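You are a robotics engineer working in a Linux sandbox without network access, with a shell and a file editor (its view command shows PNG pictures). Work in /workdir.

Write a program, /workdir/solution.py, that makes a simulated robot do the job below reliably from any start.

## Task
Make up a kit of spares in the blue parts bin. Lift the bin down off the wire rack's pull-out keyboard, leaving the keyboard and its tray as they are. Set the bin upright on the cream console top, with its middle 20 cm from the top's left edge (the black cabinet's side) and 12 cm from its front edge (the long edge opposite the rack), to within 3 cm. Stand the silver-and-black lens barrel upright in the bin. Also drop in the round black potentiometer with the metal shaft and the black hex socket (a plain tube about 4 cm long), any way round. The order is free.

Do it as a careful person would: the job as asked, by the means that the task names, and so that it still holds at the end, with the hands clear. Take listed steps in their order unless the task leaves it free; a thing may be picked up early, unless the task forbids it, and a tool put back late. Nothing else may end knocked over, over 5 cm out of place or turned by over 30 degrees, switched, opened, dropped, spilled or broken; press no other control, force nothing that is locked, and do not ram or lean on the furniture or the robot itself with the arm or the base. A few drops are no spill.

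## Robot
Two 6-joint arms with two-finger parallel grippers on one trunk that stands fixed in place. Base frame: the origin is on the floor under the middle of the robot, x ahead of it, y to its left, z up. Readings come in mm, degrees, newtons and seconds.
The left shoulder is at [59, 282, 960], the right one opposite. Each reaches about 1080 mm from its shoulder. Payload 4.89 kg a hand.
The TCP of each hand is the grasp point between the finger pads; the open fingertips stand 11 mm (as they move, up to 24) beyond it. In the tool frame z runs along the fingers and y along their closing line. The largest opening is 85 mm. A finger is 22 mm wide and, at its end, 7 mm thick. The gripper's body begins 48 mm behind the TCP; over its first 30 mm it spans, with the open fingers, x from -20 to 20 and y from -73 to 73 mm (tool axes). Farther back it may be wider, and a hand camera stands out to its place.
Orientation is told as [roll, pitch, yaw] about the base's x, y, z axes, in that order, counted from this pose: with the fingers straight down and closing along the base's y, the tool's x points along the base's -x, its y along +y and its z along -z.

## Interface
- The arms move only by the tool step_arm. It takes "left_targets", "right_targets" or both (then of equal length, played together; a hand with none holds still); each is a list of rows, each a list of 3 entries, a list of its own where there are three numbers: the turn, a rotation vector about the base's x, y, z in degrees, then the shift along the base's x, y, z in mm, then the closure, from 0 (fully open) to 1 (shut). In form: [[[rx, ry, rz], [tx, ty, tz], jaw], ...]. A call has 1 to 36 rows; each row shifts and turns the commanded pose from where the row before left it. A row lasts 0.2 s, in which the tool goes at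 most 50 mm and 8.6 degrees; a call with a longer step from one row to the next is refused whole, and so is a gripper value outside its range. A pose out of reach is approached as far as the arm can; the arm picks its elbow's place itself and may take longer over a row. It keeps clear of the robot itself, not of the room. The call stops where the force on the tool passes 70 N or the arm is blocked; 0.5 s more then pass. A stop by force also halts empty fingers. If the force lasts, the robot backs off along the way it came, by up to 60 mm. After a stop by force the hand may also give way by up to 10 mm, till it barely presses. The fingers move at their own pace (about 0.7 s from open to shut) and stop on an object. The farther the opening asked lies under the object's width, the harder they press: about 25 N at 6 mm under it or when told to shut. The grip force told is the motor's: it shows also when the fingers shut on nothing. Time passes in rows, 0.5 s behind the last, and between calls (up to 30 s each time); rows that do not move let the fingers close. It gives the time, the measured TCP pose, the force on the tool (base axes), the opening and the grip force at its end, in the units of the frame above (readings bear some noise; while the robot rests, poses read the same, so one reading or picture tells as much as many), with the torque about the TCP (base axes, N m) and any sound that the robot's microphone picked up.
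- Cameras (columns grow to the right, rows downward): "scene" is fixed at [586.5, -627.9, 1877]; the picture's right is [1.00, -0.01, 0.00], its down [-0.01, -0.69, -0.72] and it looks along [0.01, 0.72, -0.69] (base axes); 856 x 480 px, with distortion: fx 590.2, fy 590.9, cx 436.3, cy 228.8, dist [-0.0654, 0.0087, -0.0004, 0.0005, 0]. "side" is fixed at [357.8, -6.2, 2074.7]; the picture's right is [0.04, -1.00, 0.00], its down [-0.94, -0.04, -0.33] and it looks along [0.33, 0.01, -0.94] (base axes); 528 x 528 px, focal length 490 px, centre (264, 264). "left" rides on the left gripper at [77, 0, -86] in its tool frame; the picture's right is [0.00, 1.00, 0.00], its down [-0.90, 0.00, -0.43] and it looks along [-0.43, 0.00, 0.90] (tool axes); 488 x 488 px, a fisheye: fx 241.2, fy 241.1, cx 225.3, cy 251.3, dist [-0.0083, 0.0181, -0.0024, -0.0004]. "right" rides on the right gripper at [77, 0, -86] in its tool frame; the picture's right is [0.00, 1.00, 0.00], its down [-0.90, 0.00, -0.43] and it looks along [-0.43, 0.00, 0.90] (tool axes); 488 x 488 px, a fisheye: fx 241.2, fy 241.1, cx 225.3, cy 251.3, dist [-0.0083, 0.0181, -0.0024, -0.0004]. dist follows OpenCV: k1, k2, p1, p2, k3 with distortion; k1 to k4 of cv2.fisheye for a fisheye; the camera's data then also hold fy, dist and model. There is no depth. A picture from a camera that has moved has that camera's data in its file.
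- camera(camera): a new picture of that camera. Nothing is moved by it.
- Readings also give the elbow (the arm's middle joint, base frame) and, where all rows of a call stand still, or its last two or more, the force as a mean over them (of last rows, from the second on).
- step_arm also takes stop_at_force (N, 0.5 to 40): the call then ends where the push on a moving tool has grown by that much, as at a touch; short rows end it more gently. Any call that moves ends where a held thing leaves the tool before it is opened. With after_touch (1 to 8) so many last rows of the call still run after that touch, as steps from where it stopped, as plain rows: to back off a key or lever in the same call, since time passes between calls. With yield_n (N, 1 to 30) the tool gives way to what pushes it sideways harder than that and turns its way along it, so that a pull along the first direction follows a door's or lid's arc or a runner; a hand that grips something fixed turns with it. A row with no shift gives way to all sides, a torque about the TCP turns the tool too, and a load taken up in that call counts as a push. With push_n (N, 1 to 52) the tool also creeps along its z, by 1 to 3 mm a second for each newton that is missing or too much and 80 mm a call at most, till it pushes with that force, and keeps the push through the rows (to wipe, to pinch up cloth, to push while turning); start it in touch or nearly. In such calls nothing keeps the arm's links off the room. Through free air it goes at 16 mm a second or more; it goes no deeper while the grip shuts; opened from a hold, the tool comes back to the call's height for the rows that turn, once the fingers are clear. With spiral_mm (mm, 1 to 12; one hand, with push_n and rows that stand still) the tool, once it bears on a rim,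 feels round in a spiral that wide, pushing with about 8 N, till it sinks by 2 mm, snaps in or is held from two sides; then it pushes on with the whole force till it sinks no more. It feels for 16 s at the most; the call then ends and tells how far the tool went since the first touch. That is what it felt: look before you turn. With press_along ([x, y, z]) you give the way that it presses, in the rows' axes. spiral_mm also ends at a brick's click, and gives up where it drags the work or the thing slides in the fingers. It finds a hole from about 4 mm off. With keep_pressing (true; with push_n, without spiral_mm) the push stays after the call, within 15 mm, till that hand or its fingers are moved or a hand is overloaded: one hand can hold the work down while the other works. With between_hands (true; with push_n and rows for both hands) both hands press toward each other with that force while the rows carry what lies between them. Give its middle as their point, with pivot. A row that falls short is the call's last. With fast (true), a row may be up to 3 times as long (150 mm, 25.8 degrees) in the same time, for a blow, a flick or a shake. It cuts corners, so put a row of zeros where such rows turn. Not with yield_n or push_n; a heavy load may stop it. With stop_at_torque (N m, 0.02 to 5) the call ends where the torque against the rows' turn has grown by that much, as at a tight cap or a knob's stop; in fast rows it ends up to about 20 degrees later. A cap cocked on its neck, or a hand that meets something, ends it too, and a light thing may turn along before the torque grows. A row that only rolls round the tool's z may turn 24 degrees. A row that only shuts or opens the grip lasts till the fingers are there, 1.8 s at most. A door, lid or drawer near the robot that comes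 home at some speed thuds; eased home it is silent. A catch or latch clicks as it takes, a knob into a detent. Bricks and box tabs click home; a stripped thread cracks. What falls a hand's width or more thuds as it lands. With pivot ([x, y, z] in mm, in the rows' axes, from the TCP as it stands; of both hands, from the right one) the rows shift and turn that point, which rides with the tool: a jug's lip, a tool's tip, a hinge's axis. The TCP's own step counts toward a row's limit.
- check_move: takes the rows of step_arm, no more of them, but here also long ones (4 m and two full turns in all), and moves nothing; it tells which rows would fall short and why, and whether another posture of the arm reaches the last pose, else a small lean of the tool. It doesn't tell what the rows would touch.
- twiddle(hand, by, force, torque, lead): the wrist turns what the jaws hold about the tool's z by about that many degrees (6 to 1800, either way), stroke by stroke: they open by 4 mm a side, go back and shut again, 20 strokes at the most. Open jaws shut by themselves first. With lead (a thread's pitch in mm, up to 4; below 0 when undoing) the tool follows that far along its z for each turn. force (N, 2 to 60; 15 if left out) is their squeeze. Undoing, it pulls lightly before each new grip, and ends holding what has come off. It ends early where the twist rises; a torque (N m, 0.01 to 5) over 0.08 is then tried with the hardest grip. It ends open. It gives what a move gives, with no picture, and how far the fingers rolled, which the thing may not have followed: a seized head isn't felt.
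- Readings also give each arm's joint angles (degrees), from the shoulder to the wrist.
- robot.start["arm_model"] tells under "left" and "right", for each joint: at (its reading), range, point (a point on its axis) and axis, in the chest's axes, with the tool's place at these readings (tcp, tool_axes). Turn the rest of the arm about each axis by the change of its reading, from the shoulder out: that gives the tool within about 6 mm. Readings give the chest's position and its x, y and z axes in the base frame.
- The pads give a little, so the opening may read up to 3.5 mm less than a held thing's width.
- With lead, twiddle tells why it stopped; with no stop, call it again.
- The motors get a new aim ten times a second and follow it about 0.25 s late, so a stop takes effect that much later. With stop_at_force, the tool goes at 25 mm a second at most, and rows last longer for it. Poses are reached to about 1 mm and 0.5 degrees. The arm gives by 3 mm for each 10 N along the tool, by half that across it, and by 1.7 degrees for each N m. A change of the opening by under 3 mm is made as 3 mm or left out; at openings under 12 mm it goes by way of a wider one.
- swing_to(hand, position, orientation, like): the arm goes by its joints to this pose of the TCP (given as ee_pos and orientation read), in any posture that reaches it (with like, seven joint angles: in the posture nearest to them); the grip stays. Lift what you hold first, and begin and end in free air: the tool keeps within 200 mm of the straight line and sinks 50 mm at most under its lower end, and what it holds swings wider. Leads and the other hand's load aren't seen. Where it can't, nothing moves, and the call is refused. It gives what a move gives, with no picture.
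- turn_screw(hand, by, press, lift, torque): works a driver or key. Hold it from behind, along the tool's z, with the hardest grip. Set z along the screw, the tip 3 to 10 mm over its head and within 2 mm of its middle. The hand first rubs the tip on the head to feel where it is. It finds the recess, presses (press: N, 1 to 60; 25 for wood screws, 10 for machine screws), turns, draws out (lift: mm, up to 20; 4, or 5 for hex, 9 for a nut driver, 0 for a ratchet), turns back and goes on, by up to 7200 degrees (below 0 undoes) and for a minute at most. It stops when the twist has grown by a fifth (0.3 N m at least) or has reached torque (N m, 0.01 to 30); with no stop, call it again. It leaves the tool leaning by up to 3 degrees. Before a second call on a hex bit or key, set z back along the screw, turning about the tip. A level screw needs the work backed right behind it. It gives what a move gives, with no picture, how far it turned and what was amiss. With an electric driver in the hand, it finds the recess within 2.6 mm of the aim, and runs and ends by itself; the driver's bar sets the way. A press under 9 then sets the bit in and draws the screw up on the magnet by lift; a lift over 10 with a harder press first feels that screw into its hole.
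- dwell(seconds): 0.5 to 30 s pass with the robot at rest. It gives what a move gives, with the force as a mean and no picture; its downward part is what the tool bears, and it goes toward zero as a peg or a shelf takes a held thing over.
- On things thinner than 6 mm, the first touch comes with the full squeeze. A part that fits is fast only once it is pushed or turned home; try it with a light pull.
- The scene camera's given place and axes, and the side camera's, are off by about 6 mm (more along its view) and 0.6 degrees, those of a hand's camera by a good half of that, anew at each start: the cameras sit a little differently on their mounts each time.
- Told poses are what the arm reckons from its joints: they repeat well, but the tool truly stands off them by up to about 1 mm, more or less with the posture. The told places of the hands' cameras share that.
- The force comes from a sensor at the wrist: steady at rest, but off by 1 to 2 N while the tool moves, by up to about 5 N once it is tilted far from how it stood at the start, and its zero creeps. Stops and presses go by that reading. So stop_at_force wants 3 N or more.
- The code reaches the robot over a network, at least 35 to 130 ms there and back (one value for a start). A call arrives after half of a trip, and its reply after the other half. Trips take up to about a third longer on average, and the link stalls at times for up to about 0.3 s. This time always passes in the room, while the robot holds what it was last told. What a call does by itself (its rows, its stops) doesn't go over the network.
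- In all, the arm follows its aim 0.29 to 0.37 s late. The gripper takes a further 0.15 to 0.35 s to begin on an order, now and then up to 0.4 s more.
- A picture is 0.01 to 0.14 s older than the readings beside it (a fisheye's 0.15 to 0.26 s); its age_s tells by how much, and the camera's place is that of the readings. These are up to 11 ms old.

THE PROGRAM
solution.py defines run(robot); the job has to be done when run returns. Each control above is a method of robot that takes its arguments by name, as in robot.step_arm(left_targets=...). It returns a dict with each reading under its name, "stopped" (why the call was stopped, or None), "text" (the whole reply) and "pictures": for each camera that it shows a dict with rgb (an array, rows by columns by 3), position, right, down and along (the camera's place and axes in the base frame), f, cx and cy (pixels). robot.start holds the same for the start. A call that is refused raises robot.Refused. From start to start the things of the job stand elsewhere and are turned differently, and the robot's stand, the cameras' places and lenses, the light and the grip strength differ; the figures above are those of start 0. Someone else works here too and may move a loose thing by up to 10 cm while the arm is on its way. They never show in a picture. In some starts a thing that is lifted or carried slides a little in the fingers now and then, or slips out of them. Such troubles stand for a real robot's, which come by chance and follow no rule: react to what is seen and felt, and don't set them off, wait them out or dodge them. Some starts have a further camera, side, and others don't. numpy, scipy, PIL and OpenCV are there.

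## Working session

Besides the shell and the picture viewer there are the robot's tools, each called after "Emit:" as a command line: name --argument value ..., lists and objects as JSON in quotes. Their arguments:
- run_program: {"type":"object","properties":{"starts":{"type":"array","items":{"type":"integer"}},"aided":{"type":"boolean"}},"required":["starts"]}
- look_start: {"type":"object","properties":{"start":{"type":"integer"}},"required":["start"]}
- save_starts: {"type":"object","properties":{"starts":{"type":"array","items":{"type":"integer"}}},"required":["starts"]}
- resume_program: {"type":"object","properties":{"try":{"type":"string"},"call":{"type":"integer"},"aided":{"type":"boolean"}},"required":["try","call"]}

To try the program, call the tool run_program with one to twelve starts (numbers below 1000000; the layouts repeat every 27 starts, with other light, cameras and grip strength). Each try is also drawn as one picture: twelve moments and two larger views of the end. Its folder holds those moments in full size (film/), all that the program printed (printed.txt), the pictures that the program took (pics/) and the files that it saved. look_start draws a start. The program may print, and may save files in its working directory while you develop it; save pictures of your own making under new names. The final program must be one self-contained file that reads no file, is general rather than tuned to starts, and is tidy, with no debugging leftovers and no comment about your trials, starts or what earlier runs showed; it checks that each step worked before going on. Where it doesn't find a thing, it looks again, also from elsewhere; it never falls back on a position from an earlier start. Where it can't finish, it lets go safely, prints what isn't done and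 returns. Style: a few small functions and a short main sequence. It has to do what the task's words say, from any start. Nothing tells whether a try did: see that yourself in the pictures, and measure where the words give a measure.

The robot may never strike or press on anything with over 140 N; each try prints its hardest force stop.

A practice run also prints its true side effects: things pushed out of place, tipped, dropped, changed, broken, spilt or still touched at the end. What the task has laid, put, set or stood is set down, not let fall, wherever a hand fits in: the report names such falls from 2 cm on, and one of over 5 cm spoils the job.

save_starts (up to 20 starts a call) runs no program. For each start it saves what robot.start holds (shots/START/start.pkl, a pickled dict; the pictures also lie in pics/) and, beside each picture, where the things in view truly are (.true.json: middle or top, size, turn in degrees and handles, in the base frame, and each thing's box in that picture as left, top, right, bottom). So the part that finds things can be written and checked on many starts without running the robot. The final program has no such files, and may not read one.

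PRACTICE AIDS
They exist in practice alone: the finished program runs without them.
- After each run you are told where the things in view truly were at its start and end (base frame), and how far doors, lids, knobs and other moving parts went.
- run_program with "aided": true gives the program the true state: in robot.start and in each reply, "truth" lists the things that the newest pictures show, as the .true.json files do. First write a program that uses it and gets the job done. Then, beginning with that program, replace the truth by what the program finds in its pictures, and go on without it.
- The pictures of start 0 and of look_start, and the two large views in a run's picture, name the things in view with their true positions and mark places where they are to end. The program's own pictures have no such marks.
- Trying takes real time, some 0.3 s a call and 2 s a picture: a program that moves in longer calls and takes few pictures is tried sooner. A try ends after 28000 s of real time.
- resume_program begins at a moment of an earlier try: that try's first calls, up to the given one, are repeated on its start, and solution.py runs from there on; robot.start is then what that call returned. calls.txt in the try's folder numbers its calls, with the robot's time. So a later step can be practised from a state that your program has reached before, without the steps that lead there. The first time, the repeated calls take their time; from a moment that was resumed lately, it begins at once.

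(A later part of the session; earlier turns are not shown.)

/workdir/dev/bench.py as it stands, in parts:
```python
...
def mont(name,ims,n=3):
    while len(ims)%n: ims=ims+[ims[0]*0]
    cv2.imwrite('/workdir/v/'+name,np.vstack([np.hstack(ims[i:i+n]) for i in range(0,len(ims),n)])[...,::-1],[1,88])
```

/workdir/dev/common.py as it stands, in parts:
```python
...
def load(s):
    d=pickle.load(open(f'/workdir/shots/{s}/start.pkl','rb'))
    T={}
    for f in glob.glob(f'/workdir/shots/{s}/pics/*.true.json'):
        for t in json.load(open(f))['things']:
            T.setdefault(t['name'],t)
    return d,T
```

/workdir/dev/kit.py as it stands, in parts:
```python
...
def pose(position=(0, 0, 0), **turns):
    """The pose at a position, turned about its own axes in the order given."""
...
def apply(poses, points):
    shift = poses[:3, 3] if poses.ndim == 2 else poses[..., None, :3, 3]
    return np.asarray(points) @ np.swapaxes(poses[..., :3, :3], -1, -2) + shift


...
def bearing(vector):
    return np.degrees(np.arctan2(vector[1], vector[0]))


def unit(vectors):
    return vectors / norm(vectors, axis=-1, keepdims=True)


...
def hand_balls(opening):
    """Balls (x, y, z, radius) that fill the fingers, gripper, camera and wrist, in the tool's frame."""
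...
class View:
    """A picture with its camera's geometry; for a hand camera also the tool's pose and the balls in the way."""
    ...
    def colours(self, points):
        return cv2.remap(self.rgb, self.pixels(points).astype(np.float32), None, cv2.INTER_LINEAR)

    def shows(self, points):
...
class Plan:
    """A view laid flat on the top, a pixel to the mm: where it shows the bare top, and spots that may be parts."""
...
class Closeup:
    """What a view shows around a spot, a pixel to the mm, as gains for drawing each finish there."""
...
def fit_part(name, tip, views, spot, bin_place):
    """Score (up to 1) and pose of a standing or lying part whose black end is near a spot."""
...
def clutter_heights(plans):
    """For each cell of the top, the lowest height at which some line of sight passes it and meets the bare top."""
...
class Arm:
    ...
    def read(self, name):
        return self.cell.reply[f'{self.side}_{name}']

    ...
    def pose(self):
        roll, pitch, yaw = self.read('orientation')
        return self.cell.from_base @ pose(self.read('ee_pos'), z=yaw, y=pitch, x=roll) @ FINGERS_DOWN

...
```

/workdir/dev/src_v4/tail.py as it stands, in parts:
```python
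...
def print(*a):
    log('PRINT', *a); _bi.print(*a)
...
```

```bash
cd /workdir/runs; ls 021_start91/pics | grep png | tr '\n' ' '; python3 - <<'E'
import cv2, numpy as np, glob, json
def row(d, idx):
    fs=sorted(f for f in glob.glob(d+'/pics/*.png') if not f.split('/')[-1].startswith('000'))
    return fs
a=row('021_start88',0); b=row('021_start91',0)
def cams(d): return [int(l.split()[0]) for l in open(d+'/calls.txt') if 'camera' in l]
ca,cb=cams('021_start88'),cams('021_start91')
ims=[cv2.imread(a[ca.index(58)]),cv2.imread(a[ca.index(80)]),cv2.imread(b[cb.index(64)]),cv2.imread(b[cb.index(87)])]
cv2.imwrite('/workdir/v/m0.jpg',np.hstack([cv2.resize(i[140:380,105:345],None,fx=1.7,fy=1.7) for i in ims]))
E
```

```text
000_left.png 000_right.png 000_scene.png 000_side.png 001_scene.png 002_left.png 003_right.png 008_left.png 015_right.png 017_right.png 019_right.png 022_right.png 024_right.png 026_right.png 029_right.png 031_right.png 034_right.png 041_left.png 063_right.png 066_right.png 068_right.png 070_right.png 073_right.png 075_right.png 077_right.png 081_right.png 089_right.png 092_right.png 094_right.png 097_right.png 100_right.png 102_right.png 104_right.png 108_right.png 123_right.png 125_right.png 128_right.png 130_right.png 132_right.png 134_right.png 137_right.png 142_right.png 157_right.png 159_right.png 161_right.png 164_right.png 166_right.png 168_right.png 171_right.png 175_right.png 190_right.png 192_right.png 195_right.png 197_right.png 199_right.png 201_right.png 203_right.png 
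```

View /workdir/v/m0.jpg

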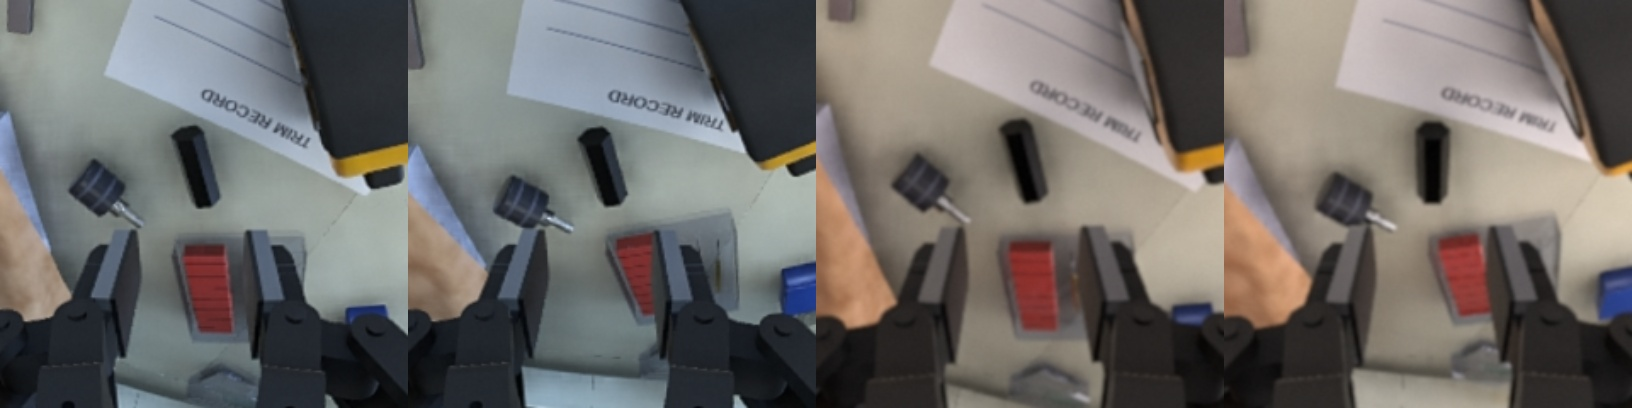

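Emit:
run_program --starts '[93,94,95,96,97,98,99,100,101,102,103]'

```text
start 93: the program ran to its end; ended at 339 s after 153 calls; force stops 0; side effects: none; picture: runs/022_start93/film.png
truly, at the start (base frame, mm): parts bin top [716.0, -500.0, 1240.0], turned -90.0 degrees; console top top [520.0, -400.0, 920.0], turned -90.0 degrees; focus lens middle [510.0, -481.0, 943.0], turned 20.0 degrees; ten turn potentiometer middle [620.0, -673.0, 931.0], turned -115.0 degrees; hex socket middle [584.0, -638.0, 927.0], turned 35.0 degrees; cabinet handle middle [922.0, 341.0, 1266.0], turned to -0.0 degrees (shut 0.0, open 80.0)
truly, at the end (base frame, mm): parts bin top [471.0, -297.0, 924.0], turned -90.0 degrees; console top top [520.0, -400.0, 920.0], turned -90.0 degrees; focus lens middle [471.0, -256.0, 947.0], turned 40.0 degrees; ten turn potentiometer middle [437.0, -317.0, 936.0], turned 64.0 degrees; hex socket middle [499.0, -359.0, 931.0], turned -61.0 degrees; tray keyboard space key middle [690.0, -456.0, 1229.0], slid to -0.0 (shut 0.0, open 3.0); keyboard tray middle [695.0, -520.0, 1195.0], slid to 200.0 (shut 0.0, open 200.0); tray keyboard enter key middle [728.0, -577.0, 1232.0], slid to -0.0 (shut 0.0, open 3.0); tray keyboard middle [733.0, -526.0, 1217.0], turned -90.0 degrees
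truly, parts that move: cabinet handle turns from 0 (shut) to 80 (open) degrees: -0 at the start, -0 to -0 on the way, -0 at the end; tray keyboard space key slides from 0 (shut) to 3 (open) mm: -0 at the start, -0 to -0 on the way, -0 at the end; keyboard tray slides from 0 (shut) to 200 (open) mm: 200 at the start, 200 to 200 on the way, 200 at the end; fuse case lid turns from 0 (shut) to 160 (open) degrees: -0 at the start, -0 to -0 on the way, -0 at the end; tray keyboard escape key slides from 0 (shut) to 3 (open) mm: -0 at the start, -0 to -0 on the way, -0 at the end; tip box lid turns from 0 (shut) to 150 (open) degrees: -0 at the start, -0 to -0 on the way, -0 at the end; tape hook slides from 0 (shut) to 280 (open) mm: 0 at the start, 0 to 0 on the way, 0 at the end; probe needle case lid turns from 0 (shut) to 160 (open) degrees: -0 at the start, -0 to -0 on the way, -0 at the end
The kit is made up.

start 94: the program ran to its end; ended at 317 s after 149 calls; force stops 0; side effects: none; picture: runs/022_start94/film.png
truly, at the start (base frame, mm): parts bin top [754.0, 117.0, 1240.0], turned -45.0 degrees; console top top [544.0, 49.0, 920.0], turned -45.0 degrees; focus lens middle [529.0, -133.0, 943.0], turned -143.0 degrees; ten turn potentiometer middle [808.0, -73.0, 931.0], turned -70.0 degrees; hex socket middle [758.0, -74.0, 927.0], turned 80.0 degrees; tape measure middle [676.0, -116.0, 958.0], turned -45.0 degrees; record sheet middle [672.0, -132.0, 920.0], its own corners [[563.0, -130.0, 920.0], [662.0, -240.0, 920.0], [781.0, -133.0, 920.0], [682.0, -23.0, 921.0]], 100% lying open; gauge bar middle [762.0, -235.0, 922.0], turned -125.0 degrees; steel straightedge middle [800.0, -244.0, 923.0], turned -125.0 degrees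; tray keyboard escape key middle [682.0, 296.0, 1237.0], slid to -0.0 (shut 0.0, open 3.0); keyboard tray middle [753.0, 89.0, 1195.0], slid to 200.0 (shut 0.0, open 200.0)
truly, at the end (base frame, mm): parts bin top [438.0, 85.0, 924.0], turned -45.0 degrees; console top top [544.0, 49.0, 920.0], turned -45.0 degrees; focus lens middle [409.0, 114.0, 947.0], turned -103.0 degrees; ten turn potentiometer middle [415.0, 63.0, 936.0], turned 11.0 degrees; hex socket middle [486.0, 82.0, 931.0], turned 41.0 degrees; right cabinet door middle [449.0, 765.0, 1331.0], turned to 0.0 degrees (shut 0.0, open 96.0); monitor menu button middle [737.0, 373.0, 1372.0], slid to -0.0 (shut 0.0, open 2.0); tray keyboard escape key middle [682.0, 296.0, 1237.0], slid to -0.0 (shut 0.0, open 3.0); monitor minus button middle [754.0, 355.0, 1372.0], slid to -0.0 (shut 0.0, open 2.0); cabinet handle middle [304.0, 858.0, 1266.0], turned to -0.0 degrees (shut 0.0, open 80.0); monitor plus button middle [772.0, 338.0, 1372.0], slid to -0.0 (shut 0.0, open 2.0); monitor size button middle [790.0, 320.0, 1372.0], slid to -0.0 (shut 0.0, open 2.0)
truly, parts that move: tray keyboard escape key slides from 0 (shut) to 3 (open) mm: -0 at the start, -0 to -0 on the way, -0 at the end; keyboard tray slides from 0 (shut) to 200 (open) mm: 200 at the start, 200 to 200 on the way, 200 at the end; fuse case lid turns from 0 (shut) to 160 (open) degrees: -0 at the start, -0 to -0 on the way, -0 at the end; tray keyboard space key slides from 0 (shut) to 3 (open) mm: -0 at the start, -0 to -0 on the way, -0 at the end; tip box lid turns from 0 (shut) to 150 (open) degrees: -0 at the start, -0 to -0 on the way, -0 at the end; right cabinet door turns from 0 (shut) to 96 (open) degrees: 0 at the start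, 0 to 0 on the way, 0 at the end; monitor menu button slides from 0 (shut) to 2 (open) mm: -0 at the start, -0 to -0 on the way, -0 at the end; monitor minus button slides from 0 (shut) to 2 (open) mm: -0 at the start, -0 to -0 on the way, -0 at the end
The kit is made up.

start 95: the program ran to its end; ended at 382 s after 171 calls; force stops 0; side effects: none; picture: runs/022_start95/film.png
truly, at the start (base frame, mm): parts bin top [861.0, 154.0, 1240.0], turned -45.0 degrees; console top top [651.0, 85.0, 920.0], turned -45.0 degrees; focus lens middle [605.0, -59.0, 943.0], turned 156.0 degrees; ten turn potentiometer middle [914.0, -37.0, 931.0], turned -70.0 degrees; hex socket middle [864.0, -38.0, 927.0], turned 80.0 degrees; tape measure middle [782.0, -80.0, 958.0], turned -45.0 degrees; record sheet middle [778.0, -96.0, 920.0], its own corners [[669.0, -95.0, 920.0], [768.0, -205.0, 920.0], [887.0, -98.0, 920.0], [788.0, 12.0, 921.0]], 100% lying open
truly, at the end (base frame, mm): parts bin top [545.0, 119.0, 924.0], turned -45.0 degrees; console top top [651.0, 85.0, 920.0], turned -45.0 degrees; focus lens middle [516.0, 147.0, 947.0], turned -142.0 degrees; ten turn potentiometer middle [523.0, 97.0, 936.0], turned 13.0 degrees; hex socket middle [593.0, 115.0, 931.0], turned 41.0 degrees; right cabinet door middle [555.0, 800.0, 1331.0], turned to 0.0 degrees (shut 0.0, open 96.0); cabinet handle middle [410.0, 893.0, 1266.0], turned to -0.0 degrees (shut 0.0, open 80.0)
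truly, parts that move: tray keyboard space key slides from 0 (shut) to 3 (open) mm: -0 at the start, -0 to -0 on the way, -0 at the end; fuse case lid turns from 0 (shut) to 160 (open) degrees: -0 at the start, -0 to -0 on the way, -0 at the end; keyboard tray slides from 0 (shut) to 200 (open) mm: 200 at the start, 200 to 200 on the way, 200 at the end; tip box lid turns from 0 (shut) to 150 (open) degrees: -0 at the start, -0 to -0 on the way, -0 at the end; tray keyboard escape key slides from 0 (shut) to 3 (open) mm: -0 at the start, -0 to -0 on the way, -0 at the end; right cabinet door turns from 0 (shut) to 96 (open) degrees: 0 at the start, 0 to 0 on the way, 0 at the end; cabinet handle turns from 0 (shut) to 80 (open) degrees: -0 at the start, -0 to -0 on the way, -0 at the end; tweezer leg turns from 0 (shut) to 4 (open) degrees: -0 at the start, -0 to -0 on the way, -0 at the end
Looking again: the lens was missed.
The kit is made up.

start 96: the program ran to its end; ended at 385 s after 170 calls; force stops 0; side effects: none; picture: runs/022_start96/film.png
truly, at the start (base frame, mm): parts bin top [859.0, 82.0, 1240.0], turned -45.0 degrees; console top top [651.0, 14.0, 920.0], turned -45.0 degrees; focus lens middle [658.0, 148.0, 943.0], turned 158.0 degrees; ten turn potentiometer middle [914.0, -108.0, 931.0], turned -70.0 degrees; hex socket middle [864.0, -109.0, 927.0], turned 80.0 degrees; tray keyboard escape key middle [788.0, 261.0, 1237.0], slid to -0.0 (shut 0.0, open 3.0); tray keyboard space key middle [810.0, 95.0, 1229.0], slid to -0.0 (shut 0.0, open 3.0); monitor menu button middle [843.0, 337.0, 1372.0], slid to -0.0 (shut 0.0, open 2.0); monitor minus button middle [860.0, 320.0, 1372.0], slid to -0.0 (shut 0.0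, open 2.0); monitor plus button middle [878.0, 302.0, 1372.0], slid to -0.0 (shut 0.0, open 2.0); monitor size button middle [896.0, 284.0, 1372.0], slid to -0.0 (shut 0.0, open 2.0); steel tweezers middle [787.0, 254.0, 923.0], turned -45.0 degrees; tape measure middle [782.0, -151.0, 958.0], turned -45.0 degrees; tweezer leg middle [787.0, 261.0, 923.0], turned to -0.0 degrees (shut 0.0, open 4.0); keyboard tray middle [859.0, 54.0, 1195.0], slid to 200.0 (shut 0.0, open 200.0); black spudger middle [800.0, 276.0, 922.0], turned -34.0 degrees
truly, at the end (base frame, mm): parts bin top [546.0, 49.0, 924.0], turned -45.0 degrees; console top top [651.0, 14.0, 920.0], turned -45.0 degrees; focus lens middle [517.0, 75.0, 947.0], turned 178.0 degrees; ten turn potentiometer middle [524.0, 26.0, 936.0], turned 110.0 degrees; hex socket middle [597.0, 42.0, 931.0], turned 23.0 degrees; right cabinet door middle [555.0, 730.0, 1331.0], turned to 0.0 degrees (shut 0.0, open 96.0); cabinet handle middle [410.0, 822.0, 1266.0], turned to -0.0 degrees (shut 0.0, open 80.0)
truly, parts that move: tray keyboard escape key slides from 0 (shut) to 3 (open) mm: -0 at the start, -0 to -0 on the way, -0 at the end; tray keyboard space key slides from 0 (shut) to 3 (open) mm: -0 at the start, -0 to -0 on the way, -0 at the end; monitor menu button slides from 0 (shut) to 2 (open) mm: -0 at the start, -0 to -0 on the way, -0 at the end; monitor minus button slides from 0 (shut) to 2 (open) mm: -0 at the start, -0 to -0 on the way, -0 at the end; monitor plus button slides from 0 (shut) to 2 (open) mm: -0 at the start, -0 to -0 on the way, -0 at the end; monitor size button slides from 0 (shut) to 2 (open) mm: -0 at the start, -0 to -0 on the way, -0 at the end; tweezer leg turns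 from 0 (shut) to 4 (open) degrees: -0 at the start, -0 to -0 on the way, -0 at the end; keyboard tray slides from 0 (shut) to 200 (open) mm: 200 at the start, 200 to 200 on the way, 200 at the end
The kit is made up.

start 97: the program ran to its end; ended at 367 s after 175 calls; force stops 0; side effects: none; picture: runs/022_start97/film.png
truly, at the start (base frame, mm): parts bin top [860.0, 82.0, 1240.0], turned -45.0 degrees; console top top [651.0, 14.0, 920.0], turned -45.0 degrees; focus lens middle [645.0, 110.0, 943.0], turned 34.0 degrees; ten turn potentiometer middle [914.0, -108.0, 931.0], turned -70.0 degrees; hex socket middle [864.0, -109.0, 927.0], turned 80.0 degrees; tape measure middle [782.0, -151.0, 958.0], turned -45.0 degrees; record sheet middle [778.0, -167.0, 920.0], its own corners [[669.0, -165.0, 920.0], [768.0, -275.0, 920.0], [887.0, -168.0, 920.0], [788.0, -58.0, 921.0]], 100% lying open
truly, at the end (base frame, mm): parts bin top [544.0, 48.0, 924.0], turned -45.0 degrees; console top top [651.0, 14.0, 920.0], turned -45.0 degrees; focus lens middle [514.0, 78.0, 947.0], turned -44.0 degrees; ten turn potentiometer middle [544.0, 48.0, 936.0], turned -128.0 degrees; hex socket middle [591.0, 43.0, 931.0], turned 41.0 degrees; right cabinet door middle [555.0, 730.0, 1331.0], turned to 0.0 degrees (shut 0.0, open 96.0); cabinet handle middle [410.0, 822.0, 1266.0], turned to -0.0 degrees (shut 0.0, open 80.0)
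truly, parts that move: tray keyboard space key slides from 0 (shut) to 3 (open) mm: -0 at the start, -0 to -0 on the way, -0 at the end; fuse case lid turns from 0 (shut) to 160 (open) degrees: -0 at the start, -0 to -0 on the way, -0 at the end; keyboard tray slides from 0 (shut) to 200 (open) mm: 200 at the start, 200 to 200 on the way, 200 at the end; tray keyboard escape key slides from 0 (shut) to 3 (open) mm: -0 at the start, -0 to -0 on the way, -0 at the end; tip box lid turns from 0 (shut) to 150 (open) degrees: -0 at the start, -0 to -0 on the way, -0 at the end; right cabinet door turns from 0 (shut) to 96 (open) degrees: 0 at the start, 0 to 0 on the way, 0 at the end; cabinet handle turns from 0 (shut) to 80 (open) degrees: -0 at the start, -0 to -0 on the way, -0 at the end; tweezer leg turns from 0 (shut) to 4 (open) degrees: -0 at the start, -0 to -0 on the way, -0 at the end
Looking again: the lens is not where it was.
The kit is made up.

start 98: the program ran to its end; ended at 369 s after 169 calls; force stops 0; side effects: none; picture: runs/022_start98/film.png
truly, at the start (base frame, mm): parts bin top [825.0, 118.0, 1240.0], turned -45.0 degrees; console top top [615.0, 49.0, 920.0], turned -45.0 degrees; focus lens middle [587.0, -134.0, 943.0], turned 121.0 degrees; ten turn potentiometer middle [879.0, -73.0, 931.0], turned -70.0 degrees; hex socket middle [829.0, -74.0, 927.0], turned 80.0 degrees; tray keyboard escape key middle [753.0, 296.0, 1237.0], slid to -0.0 (shut 0.0, open 3.0); tray keyboard space key middle [775.0, 130.0, 1229.0], slid to -0.0 (shut 0.0, open 3.0); monitor menu button middle [807.0, 373.0, 1372.0], slid to -0.0 (shut 0.0, open 2.0); monitor minus button middle [825.0, 355.0, 1372.0], slid to -0.0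 (shut 0.0, open 2.0); monitor plus button middle [842.0, 338.0, 1372.0], slid to -0.0 (shut 0.0, open 2.0); keyboard tray middle [824.0, 89.0, 1195.0], slid to 200.0 (shut 0.0, open 200.0); monitor size button middle [860.0, 320.0, 1372.0], slid to -0.0 (shut 0.0, open 2.0); tray keyboard middle [855.0, 111.0, 1217.0], turned -45.0 degrees; steel tweezers middle [751.0, 289.0, 923.0], turned -45.0 degrees; tweezer leg middle [751.0, 296.0, 923.0], turned to -0.0 degrees (shut 0.0, open 4.0); monitor okay button middle [879.0, 301.0, 1372.0], slid to -0.0 (shut 0.0, open 2.0)
truly, at the end (base frame, mm): parts bin top [509.0, 83.0, 924.0], turned -45.0 degrees; console top top [615.0, 49.0, 920.0], turned -45.0 degrees; focus lens middle [480.0, 112.0, 947.0], turned 161.0 degrees; ten turn potentiometer middle [910.0, -82.0, 931.0], turned -67.0 degrees; hex socket middle [558.0, 77.0, 931.0], turned 22.0 degrees; right cabinet door middle [520.0, 765.0, 1331.0], turned to 0.0 degrees (shut 0.0, open 96.0); cabinet handle middle [375.0, 858.0, 1266.0], turned to -0.0 degrees (shut 0.0, open 80.0); tray keyboard escape key middle [753.0, 296.0, 1237.0], slid to -0.0 (shut 0.0, open 3.0); monitor menu button middle [807.0, 373.0, 1372.0], slid to -0.0 (shut 0.0, open 2.0)
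truly, parts that move: tray keyboard escape key slides from 0 (shut) to 3 (open) mm: -0 at the start, -0 to -0 on the way, -0 at the end; tray keyboard space key slides from 0 (shut) to 3 (open) mm: -0 at the start, -0 to -0 on the way, -0 at the end; monitor menu button slides from 0 (shut) to 2 (open) mm: -0 at the start, -0 to -0 on the way, -0 at the end; monitor minus button slides from 0 (shut) to 2 (open) mm: -0 at the start, -0 to -0 on the way, -0 at the end; monitor plus button slides from 0 (shut) to 2 (open) mm: -0 at the start, -0 to -0 on the way, -0 at the end; keyboard tray slides from 0 (shut) to 200 (open) mm: 200 at the start, 200 to 200 on the way, 200 at the end; monitor size button slides from 0 (shut) to 2 (open) mm: -0 at the start, -0 to -0 on the way, -0 at the end; tweezer leg turns from 0 (shut) to 4 (open) degrees: -0 at the start, -0 to -0 on the way, -0 at the end
Looking again: the potentiometer did not come up.
Not seen in place: the potentiometer.

start 99: the program ran to its end; ended at 306 s after 145 calls; force stops 0; side effects: none; picture: runs/022_start99/film.png
truly, at the start (base frame, mm): parts bin top [825.0, 118.0, 1240.0], turned -45.0 degrees; console top top [615.0, 49.0, 920.0], turned -45.0 degrees; focus lens middle [582.0, -120.0, 943.0], turned -89.0 degrees; ten turn potentiometer middle [879.0, -73.0, 931.0], turned -70.0 degrees; hex socket middle [829.0, -74.0, 927.0], turned 80.0 degrees; tape measure middle [747.0, -116.0, 958.0], turned -45.0 degrees; record sheet middle [742.0, -132.0, 920.0], its own corners [[634.0, -130.0, 920.0], [733.0, -240.0, 920.0], [851.0, -133.0, 920.0], [752.0, -23.0, 921.0]], 100% lying open; gauge bar middle [833.0, -235.0, 922.0], turned -125.0 degrees
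truly, at the end (base frame, mm): parts bin top [507.0, 85.0, 924.0], turned -45.0 degrees; console top top [615.0, 49.0, 920.0], turned -45.0 degrees; focus lens middle [480.0, 115.0, 947.0], turned -48.0 degrees; ten turn potentiometer middle [524.0, 74.0, 936.0], turned -129.0 degrees; hex socket middle [572.0, 59.0, 931.0], turned -16.0 degrees; right cabinet door middle [520.0, 765.0, 1331.0], turned to 0.0 degrees (shut 0.0, open 96.0); cabinet handle middle [375.0, 858.0, 1266.0], turned to -0.0 degrees (shut 0.0, open 80.0); tray keyboard escape key middle [753.0, 296.0, 1237.0], slid to -0.0 (shut 0.0, open 3.0); monitor menu button middle [807.0, 373.0, 1372.0], slid to -0.0 (shut 0.0, open 2.0)
truly, parts that move: fuse case lid turns from 0 (shut) to 160 (open) degrees: -0 at the start, -0 to -0 on the way, -0 at the end; tray keyboard space key slides from 0 (shut) to 3 (open) mm: -0 at the start, -0 to -0 on the way, -0 at the end; keyboard tray slides from 0 (shut) to 200 (open) mm: 200 at the start, 200 to 200 on the way, 200 at the end; tip box lid turns from 0 (shut) to 150 (open) degrees: -0 at the start, -0 to -0 on the way, -0 at the end; tray keyboard escape key slides from 0 (shut) to 3 (open) mm: -0 at the start, -0 to -0 on the way, -0 at the end; right cabinet door turns from 0 (shut) to 96 (open) degrees: 0 at the start, 0 to 0 on the way, 0 at the end; cabinet handle turns from 0 (shut) to 80 (open) degrees: -0 at the start, -0 to -0 on the way, -0 at the end; monitor menu button slides from 0 (shut) to 2 (open) mm: -0 at the start, -0 to -0 on the way, -0 at the end
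The kit is made up.

start 100: the program ran to its end; ended at 319 s after 145 calls; force stops 0; side effects: none; picture: runs/022_start100/film.png
truly, at the start (base frame, mm): parts bin top [790.0, 83.0, 1240.0], turned -45.0 degrees; console top top [580.0, 14.0, 920.0], turned -45.0 degrees; focus lens middle [604.0, -226.0, 943.0], turned -119.0 degrees; ten turn potentiometer middle [844.0, -108.0, 931.0], turned -70.0 degrees; hex socket middle [794.0, -109.0, 927.0], turned 80.0 degrees; tray keyboard escape key middle [718.0, 261.0, 1237.0], slid to -0.0 (shut 0.0, open 3.0); tray keyboard space key middle [740.0, 95.0, 1229.0], slid to -0.0 (shut 0.0, open 3.0); monitor menu button middle [772.0, 337.0, 1372.0], slid to -0.0 (shut 0.0, open 2.0); monitor minus button middle [789.0, 320.0, 1372.0], slid to -0.0 (shut 0.0, open 2.0); monitor plus button middle [807.0, 302.0, 1372.0], slid to -0.0 (shut 0.0, open 2.0); monitor size button middle [825.0, 284.0, 1372.0], slid to -0.0 (shut 0.0, open 2.0); keyboard tray middle [789.0, 54.0, 1195.0], slid to 200.0 (shut 0.0, open 200.0); monitor okay button middle [844.0, 266.0, 1372.0], slid to -0.0 (shut 0.0, open 2.0); steel tweezers middle [716.0, 254.0, 923.0], turned -45.0 degrees; tape measure middle [712.0, -151.0, 958.0], turned -45.0 degrees; tweezer leg middle [716.0, 261.0, 923.0], turned to -0.0 degrees (shut 0.0, open 4.0)
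truly, at the end (base frame, mm): parts bin top [475.0, 48.0, 924.0], turned -45.0 degrees; console top top [580.0, 14.0, 920.0], turned -45.0 degrees; focus lens middle [445.0, 77.0, 947.0], turned -59.0 degrees; ten turn potentiometer middle [478.0, -6.0, 935.0], turned 119.0 degrees; hex socket middle [524.0, 44.0, 931.0], turned 41.0 degrees; right cabinet door middle [484.0, 730.0, 1331.0], turned to 0.0 degrees (shut 0.0, open 96.0); cabinet handle middle [340.0, 822.0, 1266.0], turned to -0.0 degrees (shut 0.0, open 80.0); monitor menu button middle [772.0, 337.0, 1372.0], slid to -0.0 (shut 0.0, open 2.0); tray keyboard escape key middle [718.0, 261.0, 1237.0], slid to -0.0 (shut 0.0, open 3.0); monitor minus button middle [789.0, 320.0, 1372.0], slid to -0.0 (shut 0.0, open 2.0)
truly, parts that move: tray keyboard escape key slides from 0 (shut) to 3 (open) mm: -0 at the start, -0 to -0 on the way, -0 at the end; tray keyboard space key slides from 0 (shut) to 3 (open) mm: -0 at the start, -0 to 0.1 on the way, -0 at the end; monitor menu button slides from 0 (shut) to 2 (open) mm: -0 at the start, -0 to -0 on the way, -0 at the end; monitor minus button slides from 0 (shut) to 2 (open) mm: -0 at the start, -0 to -0 on the way, -0 at the end; monitor plus button slides from 0 (shut) to 2 (open) mm: -0 at the start, -0 to -0 on the way, -0 at the end; monitor size button slides from 0 (shut) to 2 (open) mm: -0 at the start, -0 to -0 on the way, -0 at the end; keyboard tray slides from 0 (shut) to 200 (open) mm: 200 at the start, 200 to 200 on the way, 200 at the end; monitor okay button slides from 0 (shut) to 2 (open) mm: -0 at the start, -0 to -0 on the way, -0 at the end
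The kit is made up.

start 101: the program ran to its end; ended at 321 s after 145 calls; force stops 0; side effects: none; picture: runs/022_start101/film.png
truly, at the start (base frame, mm): parts bin top [896.0, 118.0, 1240.0], turned -45.0 degrees; console top top [686.0, 49.0, 920.0], turned -45.0 degrees; focus lens middle [732.0, 162.0, 943.0], turned -145.0 degrees; ten turn potentiometer middle [950.0, -73.0, 931.0], turned -70.0 degrees; hex socket middle [900.0, -74.0, 927.0], turned 80.0 degrees; tape measure middle [818.0, -116.0, 958.0], turned -45.0 degrees
truly, at the end (base frame, mm): parts bin top [582.0, 85.0, 924.0], turned -45.0 degrees; console top top [686.0, 49.0, 920.0], turned -45.0 degrees; focus lens middle [551.0, 115.0, 947.0], turned 136.0 degrees; ten turn potentiometer middle [584.0, 83.0, 936.0], turned -141.0 degrees; hex socket middle [631.0, 81.0, 931.0], turned 41.0 degrees; right cabinet door middle [591.0, 765.0, 1331.0], turned to 0.0 degrees (shut 0.0, open 96.0); cabinet handle middle [446.0, 858.0, 1266.0], turned to -0.0 degrees (shut 0.0, open 80.0)
truly, parts that move: tray keyboard space key slides from 0 (shut) to 3 (open) mm: -0 at the start, -0 to -0 on the way, -0 at the end; fuse case lid turns from 0 (shut) to 160 (open) degrees: -0 at the start, -0 to -0 on the way, -0 at the end; keyboard tray slides from 0 (shut) to 200 (open) mm: 200 at the start, 200 to 200 on the way, 200 at the end; tip box lid turns from 0 (shut) to 150 (open) degrees: -0 at the start, -0 to -0 on the way, -0 at the end; tray keyboard escape key slides from 0 (shut) to 3 (open) mm: -0 at the start, -0 to -0 on the way, -0 at the end; right cabinet door turns from 0 (shut) to 96 (open) degrees: 0 at the start, 0 to 0 on the way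, 0 at the end; cabinet handle turns from 0 (shut) to 80 (open) degrees: -0 at the start, -0 to -0 on the way, -0 at the end; tweezer leg turns from 0 (shut) to 4 (open) degrees: -0 at the start, -0 to -0 on the way, -0 at the end
The kit is made up.

start 102: the program ran to its end; ended at 344 s after 156 calls; force stops 0; side effects: none; picture: runs/022_start102/film.png
truly, at the start (base frame, mm): parts bin top [791.0, 154.0, 1240.0], turned -45.0 degrees; console top top [580.0, 85.0, 920.0], turned -45.0 degrees; focus lens middle [590.0, -136.0, 943.0], turned -121.0 degrees; ten turn potentiometer middle [844.0, -37.0, 931.0], turned -70.0 degrees; hex socket middle [794.0, -38.0, 927.0], turned 80.0 degrees; tape measure middle [712.0, -80.0, 958.0], turned -45.0 degrees; record sheet middle [707.0, -96.0, 920.0], its own corners [[598.0, -95.0, 920.0], [697.0, -205.0, 920.0], [816.0, -98.0, 920.0], [717.0, 12.0, 921.0]], 100% lying open; gauge bar middle [797.0, -200.0, 922.0], turned -125.0 degrees
truly, at the end (base frame, mm): parts bin top [472.0, 120.0, 924.0], turned -45.0 degrees; console top top [580.0, 85.0, 920.0], turned -45.0 degrees; focus lens middle [443.0, 150.0, 947.0], turned -63.0 degrees; ten turn potentiometer middle [461.0, 82.0, 936.0], turned 108.0 degrees; hex socket middle [520.0, 117.0, 931.0], turned 22.0 degrees; right cabinet door middle [484.0, 800.0, 1331.0], turned to 0.0 degrees (shut 0.0, open 96.0); tray keyboard escape key middle [718.0, 331.0, 1237.0], slid to -0.0 (shut 0.0, open 3.0); monitor menu button middle [772.0, 408.0, 1372.0], slid to -0.0 (shut 0.0, open 2.0); monitor minus button middle [789.0, 391.0, 1372.0], slid to -0.0 (shut 0.0, open 2.0); cabinet handle middle [340.0, 893.0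, 1266.0], turned to -0.0 degrees (shut 0.0, open 80.0); monitor plus button middle [807.0, 373.0, 1372.0], slid to -0.0 (shut 0.0, open 2.0)
truly, parts that move: tray keyboard space key slides from 0 (shut) to 3 (open) mm: -0 at the start, -0 to -0 on the way, -0 at the end; fuse case lid turns from 0 (shut) to 160 (open) degrees: -0 at the start, -0 to -0 on the way, -0 at the end; keyboard tray slides from 0 (shut) to 200 (open) mm: 200 at the start, 200 to 200 on the way, 200 at the end; tray keyboard escape key slides from 0 (shut) to 3 (open) mm: -0 at the start, -0 to -0 on the way, -0 at the end; tip box lid turns from 0 (shut) to 150 (open) degrees: -0 at the start, -0 to -0 on the way, -0 at the end; right cabinet door turns from 0 (shut) to 96 (open) degrees: 0 at the start, 0 to 0 on the way, 0 at the end; monitor menu button slides from 0 (shut) to 2 (open) mm: -0 at the start, -0 to -0 on the way, -0 at the end; monitor minus button slides from 0 (shut) to 2 (open) mm: -0 at the start, -0 to -0 on the way, -0 at the end
The kit is made up.

start 103: the program ran to its end; ended at 335 s after 146 calls; force stops 0; side effects: none; picture: runs/022_start103/film.png
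truly, at the start (base frame, mm): parts bin top [789.0, 83.0, 1240.0], turned -45.0 degrees; console top top [580.0, 14.0, 920.0], turned -45.0 degrees; focus lens middle [554.0, -116.0, 943.0], turned 6.0 degrees; ten turn potentiometer middle [844.0, -108.0, 931.0], turned -70.0 degrees; hex socket middle [794.0, -109.0, 927.0], turned 80.0 degrees; tray keyboard escape key middle [718.0, 261.0, 1237.0], slid to -0.0 (shut 0.0, open 3.0); tray keyboard space key middle [740.0, 95.0, 1229.0], slid to -0.0 (shut 0.0, open 3.0); monitor menu button middle [772.0, 337.0, 1372.0], slid to -0.0 (shut 0.0, open 2.0); monitor minus button middle [789.0, 320.0, 1372.0], slid to -0.0 (shut 0.0, open 2.0); monitor plus button middle [807.0, 302.0, 1372.0], slid to -0.0 (shut 0.0, open 2.0); keyboard tray middle [789.0, 54.0, 1195.0], slid to 200.0 (shut 0.0, open 200.0); steel tweezers middle [716.0, 254.0, 923.0], turned -45.0 degrees; tape measure middle [712.0, -151.0, 958.0], turned -45.0 degrees; tweezer leg middle [716.0, 261.0, 923.0], turned to -0.0 degrees (shut 0.0, open 4.0); tray keyboard middle [820.0, 76.0, 1217.0], turned -45.0 degrees; black spudger middle [729.0, 276.0, 922.0], turned -34.0 degrees
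truly, at the end (base frame, mm): parts bin top [472.0, 50.0, 924.0], turned -45.0 degrees; console top top [580.0, 14.0, 920.0], turned -45.0 degrees; focus lens middle [445.0, 80.0, 947.0], turned 46.0 degrees; ten turn potentiometer middle [465.0, 15.0, 935.0], turned 112.0 degrees; hex socket middle [520.0, 46.0, 931.0], turned 42.0 degrees; right cabinet door middle [484.0, 730.0, 1331.0], turned to 0.0 degrees (shut 0.0, open 96.0); monitor menu button middle [772.0, 337.0, 1372.0], slid to -0.0 (shut 0.0, open 2.0); tray keyboard escape key middle [718.0, 261.0, 1237.0], slid to -0.0 (shut 0.0, open 3.0); monitor minus button middle [789.0, 320.0, 1372.0], slid to -0.0 (shut 0.0, open 2.0)
truly, parts that move: tray keyboard escape key slides from 0 (shut) to 3 (open) mm: -0 at the start, -0 to -0 on the way, -0 at the end; tray keyboard space key slides from 0 (shut) to 3 (open) mm: -0 at the start, -0 to -0 on the way, -0 at the end; monitor menu button slides from 0 (shut) to 2 (open) mm: -0 at the start, -0 to -0 on the way, -0 at the end; monitor minus button slides from 0 (shut) to 2 (open) mm: -0 at the start, -0 to -0 on the way, -0 at the end; monitor plus button slides from 0 (shut) to 2 (open) mm: -0 at the start, -0 to -0 on the way, -0 at the end; keyboard tray slides from 0 (shut) to 200 (open) mm: 200 at the start, 200 to 200 on the way, 200 at the end; tweezer leg turns from 0 (shut) to 4 (open) degrees: -0 at the start, -0 to -0 on the way, -0 at the end; terminal keyboard space key slides from 0 (shut) to 3 (open) mm: -0 at the start, -0 to -0 on the way, -0 at the end
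The kit is made up.
```

```bash
cd /workdir/runs; cmp ../solution.py ../dev/kit.py && echo same; awk '{d=$2-p; p=$2; printf "%s:%s%.1f ", $1, substr($4,1,1), d}' 022_start98/calls.txt | cut -c500-1700; echo; python3 - <<'E'
import cv2, numpy as np, glob, json
d='022_start98'
fs=sorted(f for f in glob.glob(d+'/pics/*.png') if not f.split('/')[-1].startswith('000'))
cams=[int(l.split()[0]) for l in open(d+'/calls.txt') if 'camera' in l]
print(len(fs),len(cams)); print([(c,f.split('/')[-1]) for c,f in zip(cams,fs)][24:])
print(open(fs[-1][:-3]+'json').read()[:700])
E
cat /workdir/dev/bench.py
```

```text
same
:s1.5 65:s1.0 66:s1.5 67:s4.4 68:s2.0 69:s5.1 70:s1.1 71:s1.4 72:s1.5 73:s1.8 74:s0.9 75:s1.4 76:c0.1 77:s2.8 78:c0.0 79:s3.0 80:c0.0 81:s2.4 82:c0.0 83:s2.2 84:c0.0 85:s1.7 86:c0.1 87:s1.9 88:c0.0 89:s14.8 90:s1.4 91:c0.1 92:s0.9 93:s4.4 94:s1.5 95:s1.0 96:s1.3 97:s3.4 98:s1.6 99:c0.1 100:s2.8 101:c0.1 102:s3.0 103:c0.0 104:s2.4 105:c0.0 106:s2.4 107:c0.0 108:s2.6 109:c0.1 110:s2.8 111:s0.9 112:c0.0 113:s13.6 114:c0.1 115:s1.9 116:c0.1 117:s2.4 118:s0.8 119:c0.1 120:s2.8 121:c0.1 122:s3.6 123:c0.1 124:s2.7 125:c0.1 126:s26.8 127:s1.6 128:c0.1 129:s4.5 130:s2.1 131:s0.9 132:s1.5 133:s2.2 134:s3.7 135:s2.8 136:s5.1 137:s1.1 138:s1.2 139:s1.5 140:s2.4 141:s1.3 142:c0.0 143:s2.8 144:c0.0 145:s3.0 146:c0.0 147:s2.5 148:c0.0 149:s3.2 150:c0.1 151:s1.7 152:s0.9 153:c0.1 154:s1.9 155:s0.8 156:c0.1 157:s14.0 158:c0.0 159:s2.9 160:c0.0 161:s3.3 162:c0.1 163:s2.8 164:c0.1 165:s3.6 166:c0.0 167:s2.2 168:c0.0 169:s25.9 

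57 57
[(80, '098_right.png'), (82, '101_right.png'), (84, '103_right.png'), (86, '105_right.png'), (88, '107_right.png'), (91, '111_right.png'), (99, '120_right.png'), (101, '122_right.png'), (103, '125_right.png'), (105, '127_right.png'), (107, '129_right.png'), (109, '131_right.png'), (112, '135_right.png'), (114, '138_right.png'), (116, '140_right.png'), (119, '143_right.png'), (121, '145_right.png'), (123, '148_right.png'), (125, '150_right.png'), (128, '154_right.png'), (142, '170_right.png'), (144, '172_right.png'), (146, '174_right.png'), (148, '176_right.png'), (150, '178_right.png'), (153, '181_right.png'), (156, '185_right.png'), (158, '187_right.png'), (160, '190_right.png'), (162, '192_right.png'), (164, '194_right.png'), (166, '196_right.png'), (168, '198_right.png')]
{"position": [782.6, -234.9, 1131.0], "right": [-0.5713, 0.8208, -0.0033], "down": [0.4656, 0.3274, 0.8223], "along": [0.6759, 0.4682, -0.5692], "f": 241.2, "cx": 225.3, "cy": 251.3, "fy": 241.1, "dist": [-0.0083, 0.0181, -0.0024, -0.0004], "model": "fisheye", "age_s": 0.203}
import sys, glob, pickle, time, importlib, kit
from kit import *
np.set_printoptions(precision=1,suppress=True,linewidth=220)
N={'socket':'hex socket','potentiometer':'ten turn potentiometer','lens':'focus lens','bin':'parts bin'}
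def logs(pat):
    for f in sorted(glob.glob(f'/workdir/runs/{pat}/log.pkl')):
        L=pickle.load(open(f,'rb')); cal={}
        for l in L:
            if l['cam']=='right' and l['tag'] in('survey1','survey') and 'right' not in cal and hand(l)[2,3]<300: cal['right']=mount_error(view(l))
            if l['cam']=='left' and l['tag']=='console' and 'left' not in cal and norm(l['from_base']-np.eye(4))>1: cal['left']=mount_error(view(l))
        for l in L: l['cal']=cal.get(l['cam'],np.zeros(3))
        yield f.split('/')[-2],L
def rgb(l): return l['pic']['rgb'] if 'rgb' in l['pic'] else cv2.imdecode(l['pic']['png'],1)
def hand(l):
    st=l['state']; h=l['cam']; r,p,y=st[h+'_orientation']; return l['from_base']@pose(st[h+'_ee_pos'],z=y,y=p,x=r)@FINGERS_DOWN
def view(l):
    b=hand_balls(l['state'][l['cam']+'_gripper_width'])
    if l.get('load') is not None: b=np.vstack([b,l['load']])
    v=View(dict(l['pic'],rgb=rgb(l)),l['from_base'],hand(l),b); v.eye+=v.tool[:3,:3]@l.get('cal',np.zeros(3)); return v
def true(l,n):
    t=l['truth'].get(N[n])
    if t is None: return None
    return apply(l['from_base'],t['centre'] if n!='bin' else np.add(t['top'],(0,0,26)))
def truebin(l): return pose(true(l,'bin'),z=l['truth']['parts bin']['yaw']+bearing(l['from_base'][:,0]))
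def tagged(L,t): return [l for l in L if l['tag']==t]
def mont(name,ims,n=3):
    while len(ims)%n: ims=ims+[ims[0]*0]
    cv2.imwrite('/workdir/v/'+name,np.vstack([np.hstack(ims[i:i+n]) for i in range(0,len(ims),n)])[...,::-1],[1,88])
```

```bash
cd /workdir/dev; cat > fin.py <<'E'
# views from a final-build run: pictures + json only
from bench import *
import json
def views(d, top, yaw=-45):
    fb=inv(pose((*top,920),z=yaw)@pose((-300,-170,0))); out={}
    for f in sorted(glob.glob(f'/workdir/runs/{d}/pics/*_[rl]*.png')):
        j=json.load(open(f[:-3]+'json')); j['rgb']=cv2.imread(f)[...,::-1].copy()
        v=View(j,fb); cam=np.eye(4); cam[:3,:3]=v.axes.T; cam[:3,3]=v.eye
        m=np.eye(4); m[:3,:3]=np.array([[0,1,0],[-.903,0,-.43],[-.43,0,.903]]).T; m[:3,3]=(77,0,-86)
        v.tool=cam@inv(m); v.balls=hand_balls(85); out[int(f.split('/')[-1][:3])]=v
    return fb,out
def crop(v,p,half=55,out=220):
    a=unit(p-v.eye); x=unit(np.cross(a,(0,0.01,1))); y=np.cross(a,x); s=np.linspace(-half,half,out)
    return v.colours(p+s[None,:,None]*x+s[:,None,None]*y)
E
python3 - <<'E'
from fin import *
fb,V=views('022_start98',(615,49)); p=apply(fb,(910,-82,931)); print(p)
ks=[107,111,125,127,129,131,140,143,145,148,150,185]
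mont('m0.jpg',[cv2.putText(crop(V[k],p,70,260),str(k),(5,20),0,.6,(255,255,0),2) for k in ks],6)
for k in ks: print(k,V[k].eye,norm(V[k].eye-p),V[k].shows(p[None]))
E
```

```text
[601.2 286.   11. ]
107 [669.4  57.3 220.4] 317.4722350064648 [ True]
111 [698.2 171.3 142.6] 199.7120427014855 [ True]
125 [289.3  18.  220.1] 461.2916864631314 [ True]
127 [399.6 107.7 210.1] 334.75217699068065 [False]
129 [479.9  -2.7 220.3] 376.6210164077411 [ True]
131 [560.1  87.1 211.3] 285.2199677441956 [ True]
140 [149.9  89.2 210.9] 531.412175246296 [ True]
143 [328.7 -70.6 200.1] 486.9642800041908 [False]
145 [329.9  87.8 211.2] 391.12265339660394 [ True]
148 [618.3 -72.5 201. ] 406.0347398930293 [ True]
150 [619.6  87.1 210.1] 281.98498186960234 [ True]
185 [668.9  57.5 221. ] 317.6099022385794 [ True]
```

View /workdir/v/m0.jpg

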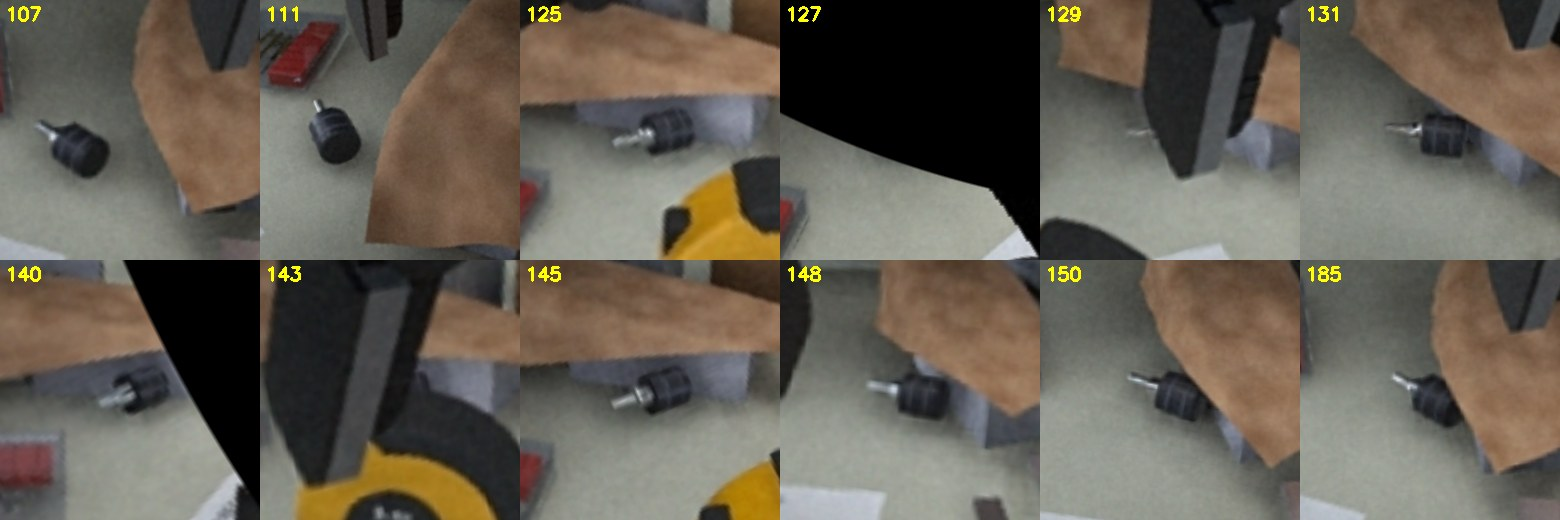

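```bash
cd /workdir/dev; cat > t98.py <<'E'
from fin import *
fb,V=views('022_start98',(615,49)); p=apply(fb,(910,-82,931))
binp=pose((200,120,30))
for ks in ([120,122,125,127,129,131,135],[120,122,125,127,129,131,135,138,140,143,145,148,150],[170,172,174,176,178,181,185,187,190,192,194,196,198]):
    vs=[V[k] for k in ks]; pl=[Plan(v) for v in vs]
    print([(k,s.round()) for k,q in zip(ks,pl) for s in q.spots if norm(s-p[:2])<45])
    for tip in (90,0):
        s,pp=fit_part('potentiometer',tip,vs,np.array([610.,282]),binp); print(tip,round(s,2),pp[:3,3],bearing(pp[:,2]))
    print([(k,round(fit_part('potentiometer',90,[V[k]],np.array([610.,282]),binp)[0],2)) for k in ks])
cs=[Closeup(V[k],(610,282),binp) for k in (127,129,131,135,145,150)]
ims=[]
for k,c in zip((127,129,131,135,145,150),cs):
    if c.weight:
        print(k,c.weight)
        ims+=[cv2.resize(x,(240,240),interpolation=0) for x in (crop(V[k],np.array([610,282,15.]),48,96),np.uint8((c.gains[...,:3]+1)*127),np.uint8(np.dstack([c.stray]*3)*255))]
mont('m0.jpg',ims,6)
cells,h=clutter_heights(pl)
print(cells[0,110:132,0].astype(int)); 
for j in range(48,68): print(j*5,h[j,110:132])
E
python3 t98.py
```

```text
[(131, array([609., 285.])), (135, array([607., 278.]))]
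90 0.13 [599.6 281.9  11.5] 151.79972935612798
0 -0.03 [606.1 281.   22. ] 0.0
[(120, np.float64(-0.0)), (122, np.float64(-0.0)), (125, np.float64(-0.0)), (127, np.float64(-0.0)), (129, np.float64(-0.0)), (131, np.float64(0.16)), (135, np.float64(0.04))]
[(131, array([609., 285.])), (135, array([607., 278.])), (150, array([609., 281.]))]
90 0.15 [599.5 282.   11.5] 152.89012448877202
0 -0.04 [606.4 280.1  22. ] 0.0
[(120, np.float64(-0.0)), (122, np.float64(-0.0)), (125, np.float64(-0.0)), (127, np.float64(-0.0)), (129, np.float64(-0.0)), (131, np.float64(0.16)), (135, np.float64(0.04)), (138, np.float64(-0.0)), (140, np.float64(-0.0)), (143, np.float64(-0.0)), (145, np.float64(0.1)), (148, np.float64(-0.0)), (150, np.float64(0.16))]
[(181, array([610., 284.])), (185, array([608., 278.])), (198, array([609., 283.]))]
90 0.15 [599.4 282.5  11.5] 152.78165468106437
0 -0.04 [606.1 281.6  22. ] 0.0
[(170, np.float64(-0.0)), (172, np.float64(-0.0)), (174, np.float64(-0.0)), (176, np.float64(-0.0)), (178, np.float64(-0.0)), (181, np.float64(0.17)), (185, np.float64(0.07)), (187, np.float64(-0.0)), (190, np.float64(-0.0)), (192, np.float64(-0.0)), (194, np.float64(0.11)), (196, np.float64(-0.0)), (198, np.float64(0.14))]
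131 0.547934126815761
135 0.40844406596810856
145 0.2000159253938197
150 0.5792070775761694
[550 555 560 565 570 575 580 585 590 595 600 605 610 615 620 625 630 635 640 645 650 655]
240 [0 0 0 0 0 0 0 0 0 0 0 0 0 0 0 0 0 0 0 0 0 0]
245 [0 0 0 0 0 0 0 0 0 0 0 0 0 0 0 0 0 0 0 0 0 0]
250 [0 0 0 0 0 0 0 0 0 0 0 0 0 0 0 0 0 0 0 0 0 0]
255 [0 0 0 0 0 0 0 0 0 0 0 0 0 0 0 0 0 0 0 0 0 0]
260 [0 0 0 0 0 0 0 0 0 0 0 0 0 0 0 0 0 0 0 0 0 0]
265 [0 0 0 0 0 0 0 0 0 0 0 0 0 0 0 0 0 0 0 0 0 0]
270 [ 0  0  0  0  0  0  0  0  0  0  0  0  0  0  0 10  5  0  0  0  0  0]
275 [ 0  0  0  0  0  0  0  0  0  0 35 30 25 20 15 10  5  0  0  0  0  0]
280 [ 0  0  0  0  0  0  0  0  0 10 10 30 25 25 15 10  5  0  0  0  0  0]
285 [ 0  0  0  0  0  0  0  0  0 10  5  5  5 25 20 10  5  0  0  0  0  0]
290 [0 0 0 0 0 0 0 0 0 5 5 5 0 0 0 0 0 0 0 0 0 0]
295 [0 0 0 0 0 0 0 0 0 0 0 0 0 0 0 0 0 0 0 0 0 0]
300 [ 0  0  0  0  0  0  0  0  0  0  0  0  0  0  0  0 20  0  0  0  0  0]
305 [ 0  0  0  0  0  0  0  0  0  0  0  0  0  0  0  0 15 15  0  0  0  0]
310 [ 0  0  0  0  0  0  0  0  0  0  0  0  0  0 15 15 15 10  5  0  0  0]
315 [ 0  0  0  0  0  0  0  0  0  0  0 10  0 10 10 10 10 10  5  5  0  0]
320 [ 0  0  0  0  0  0  0  0  0  0 10 10  5  5  0  5  5  5  5  5  0  0]
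325 [ 0  0  0  0  0  0  0  0  0  0 20  5  5  5  0  0  0  0  0  0  0  0]
330 [0 0 0 0 0 0 0 0 0 0 5 5 0 0 0 0 0 0 0 0 5 0]
335 [ 0  0  0  0  0  0  0  0  0  0  5  0  0  0 10  5  5  0  0  5  0  0]
```

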